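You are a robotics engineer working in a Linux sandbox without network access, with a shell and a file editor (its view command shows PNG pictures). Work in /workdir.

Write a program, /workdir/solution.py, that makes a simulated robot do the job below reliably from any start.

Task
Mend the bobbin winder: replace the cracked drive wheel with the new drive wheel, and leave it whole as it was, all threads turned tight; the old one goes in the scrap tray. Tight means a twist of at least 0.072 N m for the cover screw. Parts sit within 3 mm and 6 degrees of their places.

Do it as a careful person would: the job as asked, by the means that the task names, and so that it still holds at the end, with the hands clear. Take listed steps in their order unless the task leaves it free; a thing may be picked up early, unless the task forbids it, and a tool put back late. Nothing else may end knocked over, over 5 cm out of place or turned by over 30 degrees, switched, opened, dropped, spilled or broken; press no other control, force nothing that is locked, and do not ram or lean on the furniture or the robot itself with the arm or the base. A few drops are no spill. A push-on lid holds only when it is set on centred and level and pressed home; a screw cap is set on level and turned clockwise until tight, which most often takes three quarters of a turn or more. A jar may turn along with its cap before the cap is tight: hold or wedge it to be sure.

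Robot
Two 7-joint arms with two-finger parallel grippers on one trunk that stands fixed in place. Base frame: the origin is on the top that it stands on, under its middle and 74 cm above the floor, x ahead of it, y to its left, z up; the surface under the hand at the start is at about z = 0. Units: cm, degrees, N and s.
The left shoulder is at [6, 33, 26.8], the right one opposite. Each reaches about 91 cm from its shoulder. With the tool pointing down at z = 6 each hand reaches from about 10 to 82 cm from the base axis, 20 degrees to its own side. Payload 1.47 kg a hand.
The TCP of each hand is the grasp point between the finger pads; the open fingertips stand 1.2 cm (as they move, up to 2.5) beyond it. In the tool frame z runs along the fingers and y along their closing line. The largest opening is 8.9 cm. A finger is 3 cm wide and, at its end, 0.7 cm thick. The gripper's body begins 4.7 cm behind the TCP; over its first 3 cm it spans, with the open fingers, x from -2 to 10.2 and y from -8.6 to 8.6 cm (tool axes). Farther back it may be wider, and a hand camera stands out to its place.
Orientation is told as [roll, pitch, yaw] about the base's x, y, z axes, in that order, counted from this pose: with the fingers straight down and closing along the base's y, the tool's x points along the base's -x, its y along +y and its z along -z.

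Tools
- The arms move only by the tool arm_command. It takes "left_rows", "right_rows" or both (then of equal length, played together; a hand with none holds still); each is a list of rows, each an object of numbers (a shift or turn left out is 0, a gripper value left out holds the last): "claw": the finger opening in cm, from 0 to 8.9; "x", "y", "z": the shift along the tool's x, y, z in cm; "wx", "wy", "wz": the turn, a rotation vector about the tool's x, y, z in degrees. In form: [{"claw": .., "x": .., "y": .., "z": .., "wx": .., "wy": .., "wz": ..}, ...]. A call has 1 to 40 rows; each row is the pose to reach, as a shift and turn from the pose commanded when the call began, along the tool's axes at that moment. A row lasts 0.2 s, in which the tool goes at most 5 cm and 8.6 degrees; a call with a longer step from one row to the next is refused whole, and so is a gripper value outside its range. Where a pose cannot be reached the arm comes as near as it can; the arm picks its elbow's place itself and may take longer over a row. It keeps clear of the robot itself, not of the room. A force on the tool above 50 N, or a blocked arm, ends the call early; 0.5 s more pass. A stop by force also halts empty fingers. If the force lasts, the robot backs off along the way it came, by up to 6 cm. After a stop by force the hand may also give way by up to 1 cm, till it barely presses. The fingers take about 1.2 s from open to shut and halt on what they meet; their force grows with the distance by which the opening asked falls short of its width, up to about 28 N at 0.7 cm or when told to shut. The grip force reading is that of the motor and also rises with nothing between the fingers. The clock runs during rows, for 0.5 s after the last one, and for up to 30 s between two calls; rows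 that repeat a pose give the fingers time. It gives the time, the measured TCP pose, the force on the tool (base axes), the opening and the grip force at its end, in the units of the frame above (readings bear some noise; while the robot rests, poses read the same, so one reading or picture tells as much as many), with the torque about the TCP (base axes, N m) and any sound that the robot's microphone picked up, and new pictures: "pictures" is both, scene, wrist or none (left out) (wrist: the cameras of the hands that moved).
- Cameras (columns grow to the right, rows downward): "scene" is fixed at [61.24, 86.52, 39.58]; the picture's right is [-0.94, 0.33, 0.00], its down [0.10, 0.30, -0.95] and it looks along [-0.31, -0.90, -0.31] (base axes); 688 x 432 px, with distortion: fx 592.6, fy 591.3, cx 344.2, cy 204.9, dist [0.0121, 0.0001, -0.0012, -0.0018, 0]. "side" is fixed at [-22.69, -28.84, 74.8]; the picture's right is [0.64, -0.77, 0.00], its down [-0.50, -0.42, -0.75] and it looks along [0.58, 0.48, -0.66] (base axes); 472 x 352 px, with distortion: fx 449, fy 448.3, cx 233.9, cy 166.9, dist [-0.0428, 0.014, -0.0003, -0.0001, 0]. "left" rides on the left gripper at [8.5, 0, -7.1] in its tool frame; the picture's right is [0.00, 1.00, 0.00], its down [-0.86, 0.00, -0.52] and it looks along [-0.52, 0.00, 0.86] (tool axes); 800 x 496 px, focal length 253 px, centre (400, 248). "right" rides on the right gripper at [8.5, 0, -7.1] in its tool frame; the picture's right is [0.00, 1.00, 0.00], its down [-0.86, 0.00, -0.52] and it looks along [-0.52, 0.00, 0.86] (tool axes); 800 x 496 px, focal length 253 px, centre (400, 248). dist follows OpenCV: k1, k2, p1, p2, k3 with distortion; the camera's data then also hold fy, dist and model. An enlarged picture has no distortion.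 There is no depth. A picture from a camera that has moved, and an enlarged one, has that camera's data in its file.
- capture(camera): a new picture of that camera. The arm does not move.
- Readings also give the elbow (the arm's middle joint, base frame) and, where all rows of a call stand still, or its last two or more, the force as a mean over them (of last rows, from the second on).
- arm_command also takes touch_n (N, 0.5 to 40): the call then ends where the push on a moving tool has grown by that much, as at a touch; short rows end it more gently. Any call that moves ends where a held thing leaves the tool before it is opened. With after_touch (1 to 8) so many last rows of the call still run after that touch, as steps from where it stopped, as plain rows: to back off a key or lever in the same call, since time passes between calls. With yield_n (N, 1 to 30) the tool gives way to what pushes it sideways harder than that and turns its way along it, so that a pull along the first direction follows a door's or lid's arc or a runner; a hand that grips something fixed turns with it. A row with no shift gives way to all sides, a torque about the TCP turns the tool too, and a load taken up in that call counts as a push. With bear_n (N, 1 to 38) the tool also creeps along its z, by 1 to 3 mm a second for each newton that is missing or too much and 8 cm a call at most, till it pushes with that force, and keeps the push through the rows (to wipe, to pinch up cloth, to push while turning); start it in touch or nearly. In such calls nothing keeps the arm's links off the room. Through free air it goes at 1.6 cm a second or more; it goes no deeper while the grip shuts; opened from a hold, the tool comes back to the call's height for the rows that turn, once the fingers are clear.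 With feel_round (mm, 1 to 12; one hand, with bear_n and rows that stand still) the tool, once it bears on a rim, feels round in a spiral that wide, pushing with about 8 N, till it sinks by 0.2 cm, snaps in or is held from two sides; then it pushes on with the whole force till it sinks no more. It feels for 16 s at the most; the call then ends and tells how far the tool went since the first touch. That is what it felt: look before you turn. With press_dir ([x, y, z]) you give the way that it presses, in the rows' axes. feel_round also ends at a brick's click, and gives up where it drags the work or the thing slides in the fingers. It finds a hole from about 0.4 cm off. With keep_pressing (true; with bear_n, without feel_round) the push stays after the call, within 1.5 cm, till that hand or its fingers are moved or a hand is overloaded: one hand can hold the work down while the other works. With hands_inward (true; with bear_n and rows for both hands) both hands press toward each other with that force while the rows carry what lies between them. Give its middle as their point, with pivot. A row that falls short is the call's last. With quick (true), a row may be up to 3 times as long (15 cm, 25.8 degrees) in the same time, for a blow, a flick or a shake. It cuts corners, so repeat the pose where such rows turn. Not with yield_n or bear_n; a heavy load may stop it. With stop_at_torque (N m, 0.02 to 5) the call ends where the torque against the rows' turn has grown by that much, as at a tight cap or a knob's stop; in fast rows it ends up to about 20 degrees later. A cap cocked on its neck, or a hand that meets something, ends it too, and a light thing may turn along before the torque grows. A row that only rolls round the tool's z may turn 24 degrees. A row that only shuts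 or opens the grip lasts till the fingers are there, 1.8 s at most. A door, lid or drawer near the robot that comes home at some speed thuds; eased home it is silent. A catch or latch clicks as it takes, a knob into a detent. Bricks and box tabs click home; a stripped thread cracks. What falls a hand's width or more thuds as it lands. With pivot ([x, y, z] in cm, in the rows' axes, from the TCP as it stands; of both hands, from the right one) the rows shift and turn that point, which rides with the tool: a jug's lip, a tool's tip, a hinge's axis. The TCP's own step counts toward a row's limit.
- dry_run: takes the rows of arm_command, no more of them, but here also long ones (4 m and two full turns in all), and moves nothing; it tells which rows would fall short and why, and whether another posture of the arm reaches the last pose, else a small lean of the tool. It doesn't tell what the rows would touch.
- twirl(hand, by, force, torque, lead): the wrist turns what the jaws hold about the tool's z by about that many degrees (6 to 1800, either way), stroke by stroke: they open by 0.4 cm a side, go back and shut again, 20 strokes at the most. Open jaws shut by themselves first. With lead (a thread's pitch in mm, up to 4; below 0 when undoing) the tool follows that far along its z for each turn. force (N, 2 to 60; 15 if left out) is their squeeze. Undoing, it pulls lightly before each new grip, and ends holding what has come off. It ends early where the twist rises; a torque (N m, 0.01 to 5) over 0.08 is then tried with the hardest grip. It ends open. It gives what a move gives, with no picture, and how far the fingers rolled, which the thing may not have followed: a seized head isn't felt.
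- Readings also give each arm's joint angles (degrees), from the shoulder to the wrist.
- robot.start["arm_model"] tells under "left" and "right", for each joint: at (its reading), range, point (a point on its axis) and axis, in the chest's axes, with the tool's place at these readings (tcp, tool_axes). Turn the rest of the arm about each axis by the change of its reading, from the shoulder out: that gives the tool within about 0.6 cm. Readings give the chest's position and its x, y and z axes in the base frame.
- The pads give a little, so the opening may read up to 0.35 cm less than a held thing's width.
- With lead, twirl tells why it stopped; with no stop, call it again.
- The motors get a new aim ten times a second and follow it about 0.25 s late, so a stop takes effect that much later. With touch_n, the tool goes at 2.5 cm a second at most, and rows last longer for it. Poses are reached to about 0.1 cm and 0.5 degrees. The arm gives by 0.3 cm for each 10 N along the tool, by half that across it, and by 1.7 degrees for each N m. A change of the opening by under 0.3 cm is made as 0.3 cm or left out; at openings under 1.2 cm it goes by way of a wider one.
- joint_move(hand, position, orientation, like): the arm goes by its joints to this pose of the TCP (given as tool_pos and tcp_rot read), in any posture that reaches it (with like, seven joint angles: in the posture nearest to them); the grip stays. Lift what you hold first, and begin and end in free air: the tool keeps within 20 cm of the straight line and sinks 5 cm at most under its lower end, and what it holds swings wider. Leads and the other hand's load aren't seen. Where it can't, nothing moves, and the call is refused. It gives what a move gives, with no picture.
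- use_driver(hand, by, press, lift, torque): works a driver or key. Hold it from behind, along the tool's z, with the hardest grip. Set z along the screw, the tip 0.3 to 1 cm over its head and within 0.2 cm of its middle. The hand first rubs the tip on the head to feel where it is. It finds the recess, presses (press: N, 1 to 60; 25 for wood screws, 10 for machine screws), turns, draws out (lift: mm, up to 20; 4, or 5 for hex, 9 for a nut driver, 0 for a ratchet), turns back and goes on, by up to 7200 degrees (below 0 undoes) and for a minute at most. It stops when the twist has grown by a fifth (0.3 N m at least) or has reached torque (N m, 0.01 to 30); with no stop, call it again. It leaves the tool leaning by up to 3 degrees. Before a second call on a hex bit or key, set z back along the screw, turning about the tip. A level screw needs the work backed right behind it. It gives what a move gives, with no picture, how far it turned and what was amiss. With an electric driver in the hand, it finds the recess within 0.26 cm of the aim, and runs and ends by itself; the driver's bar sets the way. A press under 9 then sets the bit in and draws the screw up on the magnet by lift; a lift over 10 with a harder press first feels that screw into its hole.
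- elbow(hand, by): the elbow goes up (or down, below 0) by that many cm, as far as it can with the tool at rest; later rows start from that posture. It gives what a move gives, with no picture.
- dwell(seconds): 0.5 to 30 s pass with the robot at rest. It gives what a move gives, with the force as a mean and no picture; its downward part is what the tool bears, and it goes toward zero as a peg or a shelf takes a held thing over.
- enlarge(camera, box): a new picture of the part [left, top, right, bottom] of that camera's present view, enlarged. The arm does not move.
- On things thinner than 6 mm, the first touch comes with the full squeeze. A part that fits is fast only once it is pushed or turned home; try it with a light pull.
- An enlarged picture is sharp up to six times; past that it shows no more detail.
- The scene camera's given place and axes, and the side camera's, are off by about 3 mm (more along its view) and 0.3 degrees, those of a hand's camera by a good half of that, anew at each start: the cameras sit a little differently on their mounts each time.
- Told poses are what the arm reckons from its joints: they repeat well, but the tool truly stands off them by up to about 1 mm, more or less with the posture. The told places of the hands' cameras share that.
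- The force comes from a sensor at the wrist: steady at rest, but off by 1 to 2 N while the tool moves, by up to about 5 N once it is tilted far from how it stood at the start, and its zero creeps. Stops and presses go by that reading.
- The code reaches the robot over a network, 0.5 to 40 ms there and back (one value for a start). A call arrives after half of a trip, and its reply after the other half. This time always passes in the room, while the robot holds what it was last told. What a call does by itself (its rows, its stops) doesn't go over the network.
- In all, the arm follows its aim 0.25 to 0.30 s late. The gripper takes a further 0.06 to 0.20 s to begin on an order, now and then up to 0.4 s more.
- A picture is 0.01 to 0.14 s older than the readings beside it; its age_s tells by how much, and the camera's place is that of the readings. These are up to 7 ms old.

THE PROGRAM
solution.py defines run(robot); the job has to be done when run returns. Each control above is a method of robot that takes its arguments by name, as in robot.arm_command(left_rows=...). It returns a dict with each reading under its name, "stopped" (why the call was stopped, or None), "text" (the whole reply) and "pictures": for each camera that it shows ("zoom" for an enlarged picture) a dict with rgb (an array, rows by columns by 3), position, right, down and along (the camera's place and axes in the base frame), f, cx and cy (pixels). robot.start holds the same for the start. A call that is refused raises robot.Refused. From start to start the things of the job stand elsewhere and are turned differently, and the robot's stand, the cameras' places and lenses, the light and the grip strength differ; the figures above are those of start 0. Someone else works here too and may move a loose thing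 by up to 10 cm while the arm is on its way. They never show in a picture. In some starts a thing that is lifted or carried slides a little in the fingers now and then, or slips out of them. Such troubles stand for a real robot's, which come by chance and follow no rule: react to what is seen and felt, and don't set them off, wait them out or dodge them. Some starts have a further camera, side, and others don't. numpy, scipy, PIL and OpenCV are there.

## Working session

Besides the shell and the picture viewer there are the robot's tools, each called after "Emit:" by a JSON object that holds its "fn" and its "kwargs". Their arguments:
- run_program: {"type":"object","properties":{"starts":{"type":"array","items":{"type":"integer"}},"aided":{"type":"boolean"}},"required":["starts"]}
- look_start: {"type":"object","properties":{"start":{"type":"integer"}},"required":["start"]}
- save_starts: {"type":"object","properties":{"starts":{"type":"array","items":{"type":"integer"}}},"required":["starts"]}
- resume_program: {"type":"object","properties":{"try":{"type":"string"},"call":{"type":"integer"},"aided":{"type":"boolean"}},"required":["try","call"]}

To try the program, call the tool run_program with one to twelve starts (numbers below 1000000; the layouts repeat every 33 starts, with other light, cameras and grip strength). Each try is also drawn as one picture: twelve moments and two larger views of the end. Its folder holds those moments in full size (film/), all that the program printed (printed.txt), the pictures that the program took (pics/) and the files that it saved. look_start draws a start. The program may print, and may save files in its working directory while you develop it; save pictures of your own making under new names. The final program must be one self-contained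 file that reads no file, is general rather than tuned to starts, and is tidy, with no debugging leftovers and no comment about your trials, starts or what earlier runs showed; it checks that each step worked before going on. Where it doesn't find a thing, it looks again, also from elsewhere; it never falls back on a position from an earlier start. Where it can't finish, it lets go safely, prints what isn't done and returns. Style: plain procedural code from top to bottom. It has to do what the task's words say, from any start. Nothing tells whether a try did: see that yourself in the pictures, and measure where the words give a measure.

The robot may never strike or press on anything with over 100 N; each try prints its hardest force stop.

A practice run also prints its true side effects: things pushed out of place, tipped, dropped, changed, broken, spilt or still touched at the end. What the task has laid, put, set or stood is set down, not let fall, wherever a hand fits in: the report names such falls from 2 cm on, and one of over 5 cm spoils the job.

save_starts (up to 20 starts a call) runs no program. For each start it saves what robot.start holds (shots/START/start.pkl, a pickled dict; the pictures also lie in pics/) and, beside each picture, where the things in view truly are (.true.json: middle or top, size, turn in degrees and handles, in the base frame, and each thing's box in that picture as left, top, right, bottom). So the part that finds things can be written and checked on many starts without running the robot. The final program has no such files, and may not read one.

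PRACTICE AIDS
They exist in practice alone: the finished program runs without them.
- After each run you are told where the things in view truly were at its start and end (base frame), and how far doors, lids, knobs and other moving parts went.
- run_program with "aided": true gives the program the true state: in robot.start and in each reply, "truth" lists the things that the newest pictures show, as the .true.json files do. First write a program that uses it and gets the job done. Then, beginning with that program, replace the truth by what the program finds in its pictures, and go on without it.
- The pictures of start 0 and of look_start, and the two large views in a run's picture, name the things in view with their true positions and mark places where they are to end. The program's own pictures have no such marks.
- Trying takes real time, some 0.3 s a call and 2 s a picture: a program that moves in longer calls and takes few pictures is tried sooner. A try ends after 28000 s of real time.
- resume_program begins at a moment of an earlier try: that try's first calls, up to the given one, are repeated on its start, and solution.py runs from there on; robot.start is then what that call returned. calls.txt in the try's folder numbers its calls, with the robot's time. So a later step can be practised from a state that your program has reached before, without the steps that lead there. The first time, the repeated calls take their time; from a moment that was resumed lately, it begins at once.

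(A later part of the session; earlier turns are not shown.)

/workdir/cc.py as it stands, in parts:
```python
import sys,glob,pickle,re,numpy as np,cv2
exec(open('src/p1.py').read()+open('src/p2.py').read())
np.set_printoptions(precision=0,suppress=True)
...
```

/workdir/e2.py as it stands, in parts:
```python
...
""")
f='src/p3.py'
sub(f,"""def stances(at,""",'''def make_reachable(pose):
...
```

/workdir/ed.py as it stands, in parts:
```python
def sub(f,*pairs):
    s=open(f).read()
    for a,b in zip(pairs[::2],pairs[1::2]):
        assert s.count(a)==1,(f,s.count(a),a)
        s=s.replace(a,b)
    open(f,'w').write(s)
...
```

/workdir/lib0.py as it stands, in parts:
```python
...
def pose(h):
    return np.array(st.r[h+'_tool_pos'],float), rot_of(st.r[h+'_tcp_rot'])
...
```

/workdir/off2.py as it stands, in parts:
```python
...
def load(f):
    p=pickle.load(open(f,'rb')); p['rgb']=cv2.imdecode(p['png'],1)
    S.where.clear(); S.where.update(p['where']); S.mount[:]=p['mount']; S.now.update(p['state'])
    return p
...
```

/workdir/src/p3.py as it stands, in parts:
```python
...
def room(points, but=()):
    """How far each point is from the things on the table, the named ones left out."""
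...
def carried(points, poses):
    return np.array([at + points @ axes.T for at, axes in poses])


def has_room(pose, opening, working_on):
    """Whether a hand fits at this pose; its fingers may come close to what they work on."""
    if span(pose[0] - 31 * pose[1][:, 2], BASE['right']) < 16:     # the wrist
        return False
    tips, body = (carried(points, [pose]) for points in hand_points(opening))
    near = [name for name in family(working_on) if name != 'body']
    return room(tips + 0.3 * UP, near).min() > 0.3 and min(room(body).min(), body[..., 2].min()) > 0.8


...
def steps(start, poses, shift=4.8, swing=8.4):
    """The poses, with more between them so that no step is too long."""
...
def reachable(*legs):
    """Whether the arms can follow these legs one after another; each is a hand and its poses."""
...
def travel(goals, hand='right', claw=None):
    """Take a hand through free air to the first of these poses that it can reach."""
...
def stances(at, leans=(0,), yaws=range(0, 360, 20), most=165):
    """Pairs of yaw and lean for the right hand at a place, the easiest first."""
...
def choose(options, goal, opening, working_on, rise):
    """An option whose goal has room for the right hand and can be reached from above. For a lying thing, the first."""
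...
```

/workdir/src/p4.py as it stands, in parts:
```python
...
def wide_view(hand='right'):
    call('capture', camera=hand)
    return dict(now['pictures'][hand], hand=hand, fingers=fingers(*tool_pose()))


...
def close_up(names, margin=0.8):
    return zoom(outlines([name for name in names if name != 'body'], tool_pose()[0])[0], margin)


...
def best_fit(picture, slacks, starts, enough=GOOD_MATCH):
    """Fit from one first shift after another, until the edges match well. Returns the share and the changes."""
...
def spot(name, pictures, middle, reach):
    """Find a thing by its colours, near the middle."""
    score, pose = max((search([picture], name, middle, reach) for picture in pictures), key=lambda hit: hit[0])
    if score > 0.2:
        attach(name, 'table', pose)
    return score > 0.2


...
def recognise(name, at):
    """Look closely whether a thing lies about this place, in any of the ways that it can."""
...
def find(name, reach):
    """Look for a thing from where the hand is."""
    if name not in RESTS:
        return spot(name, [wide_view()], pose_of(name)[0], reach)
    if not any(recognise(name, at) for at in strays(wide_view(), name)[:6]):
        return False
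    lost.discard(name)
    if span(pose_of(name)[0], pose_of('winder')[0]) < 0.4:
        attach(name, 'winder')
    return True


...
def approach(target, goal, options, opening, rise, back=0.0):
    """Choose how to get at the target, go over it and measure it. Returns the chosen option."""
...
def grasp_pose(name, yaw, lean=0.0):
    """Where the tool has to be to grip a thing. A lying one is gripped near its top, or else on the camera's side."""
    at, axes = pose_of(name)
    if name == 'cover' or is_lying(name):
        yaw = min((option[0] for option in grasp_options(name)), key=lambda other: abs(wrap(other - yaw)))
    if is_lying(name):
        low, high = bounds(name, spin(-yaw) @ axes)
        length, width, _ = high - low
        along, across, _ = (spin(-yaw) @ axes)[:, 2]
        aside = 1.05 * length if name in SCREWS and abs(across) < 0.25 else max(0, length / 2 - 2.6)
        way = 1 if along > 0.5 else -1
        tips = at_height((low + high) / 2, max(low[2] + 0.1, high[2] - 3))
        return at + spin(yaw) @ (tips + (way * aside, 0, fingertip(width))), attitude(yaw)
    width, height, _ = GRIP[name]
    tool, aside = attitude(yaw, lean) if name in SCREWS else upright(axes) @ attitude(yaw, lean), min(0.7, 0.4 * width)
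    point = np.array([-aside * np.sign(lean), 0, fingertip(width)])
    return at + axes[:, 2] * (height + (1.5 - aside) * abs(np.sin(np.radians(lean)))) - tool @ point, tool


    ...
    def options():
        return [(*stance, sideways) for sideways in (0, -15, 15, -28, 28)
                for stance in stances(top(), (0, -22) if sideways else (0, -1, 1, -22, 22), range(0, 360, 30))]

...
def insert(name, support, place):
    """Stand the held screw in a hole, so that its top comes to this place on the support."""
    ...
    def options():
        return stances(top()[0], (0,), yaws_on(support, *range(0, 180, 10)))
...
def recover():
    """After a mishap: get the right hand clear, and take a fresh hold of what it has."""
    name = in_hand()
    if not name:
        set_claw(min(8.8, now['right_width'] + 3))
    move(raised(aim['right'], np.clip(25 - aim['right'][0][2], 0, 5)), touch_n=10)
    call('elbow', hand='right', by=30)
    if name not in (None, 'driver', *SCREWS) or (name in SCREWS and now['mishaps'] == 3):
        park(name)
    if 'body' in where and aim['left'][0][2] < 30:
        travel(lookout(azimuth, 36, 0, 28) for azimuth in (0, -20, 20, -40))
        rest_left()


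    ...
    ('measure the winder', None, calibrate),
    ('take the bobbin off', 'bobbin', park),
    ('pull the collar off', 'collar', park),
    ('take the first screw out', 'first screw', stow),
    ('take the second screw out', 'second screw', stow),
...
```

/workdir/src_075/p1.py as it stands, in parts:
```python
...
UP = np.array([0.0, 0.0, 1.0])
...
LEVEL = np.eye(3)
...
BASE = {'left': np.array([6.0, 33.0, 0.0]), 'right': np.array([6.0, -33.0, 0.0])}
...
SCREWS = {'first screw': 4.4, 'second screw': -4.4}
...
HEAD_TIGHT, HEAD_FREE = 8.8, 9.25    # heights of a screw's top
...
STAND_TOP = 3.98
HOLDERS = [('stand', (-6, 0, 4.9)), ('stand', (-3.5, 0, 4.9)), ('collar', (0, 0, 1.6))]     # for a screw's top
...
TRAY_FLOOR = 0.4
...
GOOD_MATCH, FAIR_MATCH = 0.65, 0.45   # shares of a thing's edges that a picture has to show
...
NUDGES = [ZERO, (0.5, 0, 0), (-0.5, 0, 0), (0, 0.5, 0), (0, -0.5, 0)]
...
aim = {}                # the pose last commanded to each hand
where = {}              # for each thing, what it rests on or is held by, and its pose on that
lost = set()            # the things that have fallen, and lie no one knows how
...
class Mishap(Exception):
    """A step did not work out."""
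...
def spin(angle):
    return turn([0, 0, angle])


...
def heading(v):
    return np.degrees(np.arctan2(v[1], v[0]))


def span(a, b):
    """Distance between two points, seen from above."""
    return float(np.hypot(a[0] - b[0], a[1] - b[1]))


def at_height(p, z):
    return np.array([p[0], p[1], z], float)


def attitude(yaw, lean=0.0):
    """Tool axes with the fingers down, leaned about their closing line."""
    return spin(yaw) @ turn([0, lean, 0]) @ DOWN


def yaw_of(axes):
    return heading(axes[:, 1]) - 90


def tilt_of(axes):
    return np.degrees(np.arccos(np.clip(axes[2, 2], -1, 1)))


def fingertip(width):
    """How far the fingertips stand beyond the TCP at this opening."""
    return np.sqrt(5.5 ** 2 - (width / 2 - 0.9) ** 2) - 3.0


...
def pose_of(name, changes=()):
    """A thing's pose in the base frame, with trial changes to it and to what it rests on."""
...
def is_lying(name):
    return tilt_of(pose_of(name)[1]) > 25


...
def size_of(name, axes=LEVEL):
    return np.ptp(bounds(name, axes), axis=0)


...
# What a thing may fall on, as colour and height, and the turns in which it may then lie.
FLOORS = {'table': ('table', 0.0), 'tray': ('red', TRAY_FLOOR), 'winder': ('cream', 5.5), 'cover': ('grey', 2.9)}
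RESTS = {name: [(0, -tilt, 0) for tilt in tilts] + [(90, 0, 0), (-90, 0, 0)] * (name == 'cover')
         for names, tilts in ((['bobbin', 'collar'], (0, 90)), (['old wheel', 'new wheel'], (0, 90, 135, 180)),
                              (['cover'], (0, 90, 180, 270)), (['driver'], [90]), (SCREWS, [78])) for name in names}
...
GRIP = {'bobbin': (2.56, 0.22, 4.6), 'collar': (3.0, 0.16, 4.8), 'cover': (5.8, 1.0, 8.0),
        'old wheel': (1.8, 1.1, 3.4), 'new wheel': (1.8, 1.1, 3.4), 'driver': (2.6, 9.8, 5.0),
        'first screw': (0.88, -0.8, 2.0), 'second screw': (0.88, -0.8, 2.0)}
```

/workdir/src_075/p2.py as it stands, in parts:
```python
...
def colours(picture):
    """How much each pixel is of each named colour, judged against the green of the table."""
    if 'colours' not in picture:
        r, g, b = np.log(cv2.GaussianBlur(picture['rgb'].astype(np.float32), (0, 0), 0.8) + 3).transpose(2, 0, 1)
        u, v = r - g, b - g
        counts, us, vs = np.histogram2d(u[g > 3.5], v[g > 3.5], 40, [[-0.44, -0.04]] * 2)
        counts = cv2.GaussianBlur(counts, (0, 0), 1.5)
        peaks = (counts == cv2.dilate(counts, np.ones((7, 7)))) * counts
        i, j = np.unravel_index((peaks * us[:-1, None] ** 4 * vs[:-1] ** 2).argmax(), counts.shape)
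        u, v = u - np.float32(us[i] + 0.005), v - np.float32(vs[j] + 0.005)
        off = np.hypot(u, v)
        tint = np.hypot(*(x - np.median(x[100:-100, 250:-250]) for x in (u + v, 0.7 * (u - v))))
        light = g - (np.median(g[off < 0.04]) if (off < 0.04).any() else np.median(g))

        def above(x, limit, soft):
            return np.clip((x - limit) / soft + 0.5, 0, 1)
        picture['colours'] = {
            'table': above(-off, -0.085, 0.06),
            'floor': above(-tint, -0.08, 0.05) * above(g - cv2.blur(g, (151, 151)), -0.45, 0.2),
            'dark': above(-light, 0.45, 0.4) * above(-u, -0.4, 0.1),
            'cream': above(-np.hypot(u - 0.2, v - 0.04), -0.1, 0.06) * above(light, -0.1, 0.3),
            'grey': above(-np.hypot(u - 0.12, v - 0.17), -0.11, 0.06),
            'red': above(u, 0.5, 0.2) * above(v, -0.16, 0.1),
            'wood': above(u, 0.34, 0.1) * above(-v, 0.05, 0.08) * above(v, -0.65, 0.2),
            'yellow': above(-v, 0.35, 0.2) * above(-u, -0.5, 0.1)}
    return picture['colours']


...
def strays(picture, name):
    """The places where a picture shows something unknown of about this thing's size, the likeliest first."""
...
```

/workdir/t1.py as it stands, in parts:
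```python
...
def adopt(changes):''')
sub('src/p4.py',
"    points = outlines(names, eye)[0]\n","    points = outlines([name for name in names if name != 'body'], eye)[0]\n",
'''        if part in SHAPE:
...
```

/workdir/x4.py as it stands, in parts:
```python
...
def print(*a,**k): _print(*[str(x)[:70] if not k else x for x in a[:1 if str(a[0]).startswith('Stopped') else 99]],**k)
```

View /tmp/v.png

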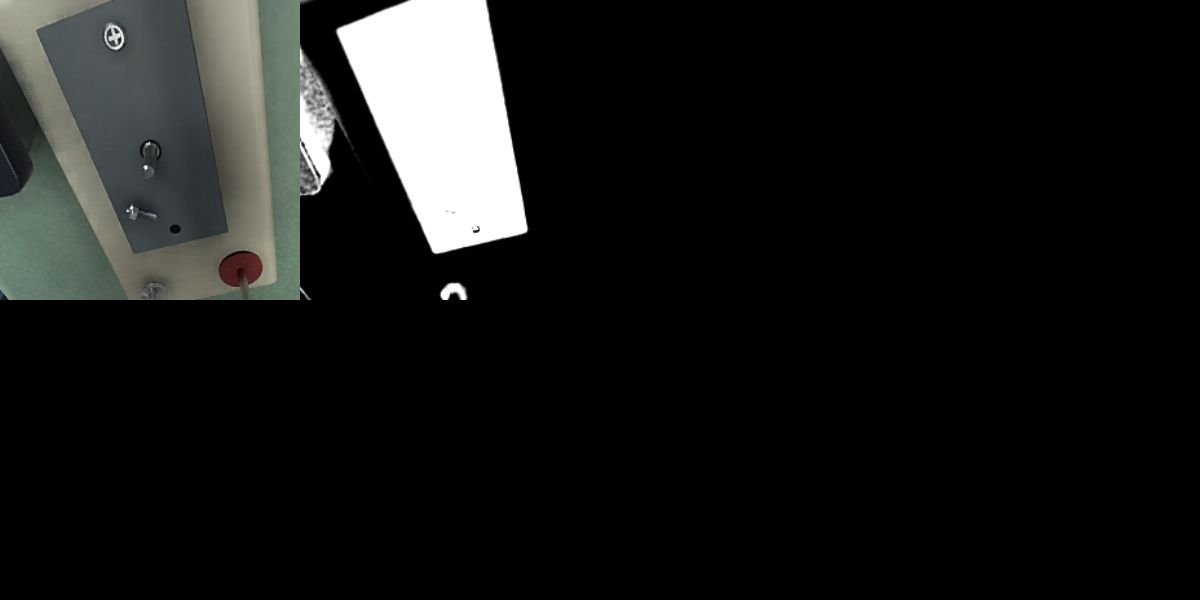

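```bash
cd /workdir && python3 - <<'E'
from ed import *
sub('src/p2.py',"""        light = g - (np.median(g[off < 0.04]) if (off < 0.04).any() else np.median(g))
""","""        light = g - (np.median(g[off < 0.04]) if (off < 0.04).any() else np.median(g))
        gleam = g - np.log(cv2.medianBlur(picture['rgb'][..., 1], int(picture['f'] / 16) * 2 + 1) + np.float32(3))
""","""above(-tint, -0.08, 0.05) * above(g - cv2.blur(g, (151, 151)), -0.45, 0.2),""","""above(-tint, -0.08, 0.05) * above(gleam, -0.45, 0.2) * above(-gleam, -0.2, 0.15),""",
"""above(-np.hypot(u - 0.12, v - 0.17), -0.11, 0.06),""","""above(-np.hypot(u - 0.12, v - 0.17), -0.11, 0.06) * above(-np.abs(gleam), -0.15, 0.1),""")
sub('src/p1.py',"""FLOORS = {'table': ('table', 0.0), 'tray': ('red', TRAY_FLOOR), 'winder': ('cream', 5.5), 'cover': ('grey', 2.9)}
""","""FLOORS = {'table': ('table', 0.0), 'tray': ('red', TRAY_FLOOR), 'winder': ('cream', 5.5), 'cover': ('grey', 2.9),
          'stand': ('wood', STAND_TOP)}
""")
sub('src/p3.py',"""def has_room(pose, opening, working_on):
""",'''def arm_is_clear(poses):
    """Whether the right wrist, which stands far out behind a level hand, keeps off everything in these poses."""
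    return all(room(at - 31 * axes[:, 2]) > 9 for at, axes in poses if tilt_of(axes) < 130)


def has_room(pose, opening, working_on):
""","""    if span(pose[0] - 31 * pose[1][:, 2], BASE['right']) < 16:     # the wrist
""","""    if span(pose[0] - 31 * pose[1][:, 2], BASE['right']) < 16 or not arm_is_clear([pose]):
""","""        swept = carried(points, steps(way[0], way, 2.5, 20))
        return swept[..., 2].min() > 0.8 and room(swept).min() > min(2.0 if len(way) > 2 else 0.8, from_wall - 0.3)
""","""        swept, margin = carried(points, steps(way[0], way, 2.5, 20)), 2.0 if len(way) > 2 else 0.8
        return (swept[..., 2].min() > 0.8 and room(swept).min() > min(margin, from_wall - 0.3)
                and arm_is_clear(way[1:]))

    def from_left(way):
        return np.linalg.norm(carried(points, way) - aim['left'][0] - 7 * UP, axis=-1).min()
""","""            return way if reachable((hand, way + list(then))) else None
""","""            if hand == 'left' or aim['left'][0][2] < 30 or from_left(way) > min(14, from_left([aim[hand]]) - 1):
                return way if reachable((hand, way + list(then))) else None
""","""def make_reachable(pose):
""",'''def straighten():
    """Bring the right hand upright where it is, if it lies level."""
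    at, axes = aim['right']
    if tilt_of(axes) < 130:
        travel((at_height(at, z), attitude(yaw_of(axes) + swing)) for z in (20, 28) for swing in (0, -45, 45, -90, 90))


def make_reachable(pose):
''')
sub('src/p4.py','''def find(name, reach):
    """Look for a thing from where the hand is."""
    if name not in RESTS:
        return spot(name, [wide_view()], pose_of(name)[0], reach)
    if not any(recognise(name, at) for at in strays(wide_view(), name)[:6]):
        return False
''','''def free_holders():
    taken = [where[name] for name in SCREWS]
    return [(support, place) for support, place in HOLDERS
            if not any(other == support and span(at, place) < 1 for other, at, _ in taken)]


def is_in_hole(name):
    """Look whether a screw has fallen into a hole that it was over."""
    before, fell = where[name], pose_of(name)[0]
    for support, place in free_holders() + [('winder', (SCREWS[name], 0, HEAD_FREE))]:
        where[name] = support, np.array(place, float), LEVEL
        if span(pose_of(name)[0], fell) < 3:
            if best_fit(close_up([name]), {name: (0.2, 0.2, 0.1, 8, 8, 0)}, 0.4 * np.array(NUDGES))[0] > GOOD_MATCH:
                return True
    where[name] = before
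    return False


def find(name, reach):
    """Look for a thing from where the hand is."""
    if name not in RESTS:
        return spot(name, [wide_view()], pose_of(name)[0], reach)
    if not (name in SCREWS and is_in_hole(name) or any(recognise(name, at) for at in strays(wide_view(), name)[:6])):
        return False
''',"""    for _ in range(5):
        option = choose(options(), goal, opening, target, rise)
""","""    for count in range(6):
        option = choose(options()[is_lying(target) * max(0, count - 2):], goal, opening, target, rise)
""",
"""        askew = (180, 0, 90, -90, 150, -150, 30, -30)[:8 if size_of(name).max() < 5 else 2]
        return stances(at) if tilt_of(axes) > 165 else [(heading(axes[:, 2]) + angle, 0) for angle in askew]
""","""        askew = (180, 0, 90, -90, 150, -150, 30, -30, 120, -120, 60, -60)[:12 if size_of(name).max() < 5 else 2]
        yaws = [yaw for yaw, _ in stances(at)] if tilt_of(axes) > 165 else heading(axes[:, 2]) + np.array(askew)
        return [(yaw, corner) for corner in (0, 1, -1, 1.35, -1.35)[:5 if name in SCREWS else 1] for yaw in yaws]
""",
"""        way = 1 if along > 0.5 else -1
        tips = at_height((low + high) / 2, max(low[2] + 0.1, high[2] - 3))
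        return at + spin(yaw) @ (tips + (way * aside, 0, fingertip(width))), attitude(yaw)
""","""        tips = at_height((low + high) / 2, max(low[2] + 0.1, high[2] - 3))
        tips[0] = lean - 0.25 * along if lean else tips[0] + (aside if along > 0.5 else -aside)
        return at + spin(yaw) @ tips + fingertip(width) * UP, attitude(yaw)
""",
'''    """Where the tool has to be to grip a thing. A lying one is gripped near its top, or else on the camera's side."""
''','''    """Where the tool has to be to grip a thing.

    A lying one is gripped from straight above, near its top or else on the camera's side; where a lean is given
    for it, that is how far from the fingers' middle it is gripped.
    """
''',
"""        raise Mishap(f'the {name} has not stayed where it was put')
""","""        raise Mishap(f'the {name} has not stayed where it was put')
    straighten()
""",
"""    taken = [where[other] for other in SCREWS]
    for support, place in HOLDERS:
        if not any(other == support and span(at, place) < 1 for other, at, _ in taken):
            try:
                return insert(name, support, place)
            except Cramped:
                continue
""","""    for support, place in free_holders():
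        try:
            return insert(name, support, place)
        except Cramped:
            continue
""",
"""def fit_mount(pictures):
""",'''def measure_stand():
    def goal(yaw, lean):
        return at_height(pose_of('stand')[0], 21), attitude(yaw, lean)
    approach('stand', goal, lambda: stances(pose_of('stand')[0]), GRIP['driver'][2], 0)


def fit_mount(pictures):
''',
"""    ('take the bobbin off', 'bobbin', park),
""","""    ("measure the screwdriver's stand", None, measure_stand),
    ('take the bobbin off', 'bobbin', park),
""",
"""    if 'body' in where and aim['left'][0][2] < 30:
""","""    straighten()
    if 'body' in where and aim['left'][0][2] < 30:
""")
E
python3 rec.py '05[2-5]*/*' screw | tail -1 | cut -c1-200; python3 rec.py '076*/*' screw | tail -5 | cut -c1-200;  cat > tmp.py <<'E'
from off2 import *
for f in sorted(glob.glob('runs/076_start123/*_wide.pkl')):
    if not 14<int(os.path.basename(f)[:3])<60: continue
    p=load(f)
    if p['f']>300: continue
    S.lost.add('first screw'); r=S.strays(p,'first screw'); print(f[-12:],[k for k,a in enumerate(r) if S.span(a,(11.9,-5.4))<1],len(r))
E
python3 tmp.py
```

```text
{'TP': 93, 'FP': 17, 'FN': 6, 'TN': 429} cpu 0.4 TP shares [0.45 0.46 0.48 0.5  0.51 0.52 0.52 0.53] other [0.51 0.52 0.54 0.55 0.62 0.63 0.64 0.65]
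FP 076_start124/024 first screw [ 30.27 -44.75   0.  ] 0.57 near 0.1 err 0.6
FP 076_start125/019 first screw [36.62 -0.34  0.  ] 0.50 near 0.2 err 0.5
FP 076_start125/025 first screw [37.1  -0.54  0.  ] 0.61 near 0.2 err 0.7
FP 076_start125/027 first screw [36.91 -0.51  0.  ] 0.59 near 0.1 err 0.8
{'TP': 130, 'FP': 16, 'FN': 24, 'TN': 877} cpu 0.4 TP shares [0.45 0.45 0.46 0.46 0.46 0.46 0.46 0.47] other [0.58 0.59 0.59 0.59 0.6  0.6  0.61 0.65]
015_wide.pkl [] 30
022_wide.pkl [] 4
027_wide.pkl [] 5
033_wide.pkl [] 3
037_wide.pkl [] 22
044_wide.pkl [] 7
051_wide.pkl [] 21
058_wide.pkl [] 17  File "<stdin>", line 121
    ''',
    ^
SyntaxError: unterminated triple-quoted string literal (detected at line 129)
```

```bash
cd /workdir && ls && cat build.sh && wc -l src/*.py && cat ed.py && cat x4.py
```

```text
__pycache__
build.sh
cal1.py
cal2.py
cal3.py
cal4.py
cal5.py
cal6.py
cal7.py
cal8.py
camchk.py
cc.py
col.py
crop.py
dev.py
e1.py
e2.py
ed.py
ex0.py
exp.py
exp1.py
exp2.py
exp3.py
exp4.py
exp5.py
exp6.py
exp6h.py
exp7.py
exp8.py
exp8b.py
exp8h.py
exp9.py
fnd.py
fs.sh
ins.sh
lay.py
lg.sh
lib0.py
mont.py
mot.py
off.py
off2.py
offs.py
pics
pk.py
posts.py
posts2.py
posts3.py
rec.py
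rec2.py
rs.sh
runs
sc.py
shots
solution.py
src
src_028
src_034
src_044
src_048
src_057
src_068
src_075
st.sh
start0
survey.py
survey.txt
survey2.py
sv.py
t1.py
t2.py
t3.py
tcal.py
tmp.py
tr.sh
tsurvey.py
v
vis.py
x1.py
x2.py
x3.py
x4.py
x5.py
x6.py
x7.py
x8.py
x9.py
#!/bin/bash
# ./build.sh [dev [extra python]]
cd /workdir; cat src/p1.py src/p2.py src/p3.py src/p4.py > solution.py
if [ -n "$1" ]; then cat dev.py >> solution.py; echo "$2" >> solution.py; fi
python3 -m py_compile solution.py && wc -l solution.py
  340 src/p1.py
  270 src/p2.py
  283 src/p3.py
  879 src/p4.py
 1772 total
def sub(f,*pairs):
    s=open(f).read()
    for a,b in zip(pairs[::2],pairs[1::2]):
        assert s.count(a)==1,(f,s.count(a),a)
        s=s.replace(a,b)
    open(f,'w').write(s)
def func(f,name,new):
    import re
    s=open(f).read(); i=s.index('\ndef '+name+'(')+1
    m=re.search(r'\n\n\n(?=\S)|\n\n\n\Z',s[i:]); j=i+m.start() if m else len(s)
    open(f,'w').write(s[:i]+new.strip('\n')+s[j:] if new else s[:i]+s[j+3:])
STOP_AT=5; DROPS={'first screw':[1]}
_play2=play
def play(hand, poses, claw=None, **o):
    r=int(abs(now['robot'].start['right_tool_pos'][1])*100)
    if _armed and r%3==0 and o.get('touch_n')==12 and in_hand()==_armed[0]:
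        name=_armed.pop(); k=5+r%7; rows=as_rows(hand,poses[:k+1])
        for row in rows[k-1:]: row['claw']=2.0
        call('arm_command', right_rows=rows); aim[hand]=tool_pose(); L('DROP at lift',name,k); _play(hand,[aim[hand]],0)
    return _play2(hand,poses,claw,**o)
_print=print
def print(*a,**k): _print(*[str(x)[:70] if not k else x for x in a[:1 if str(a[0]).startswith('Stopped') else 99]],**k)
```

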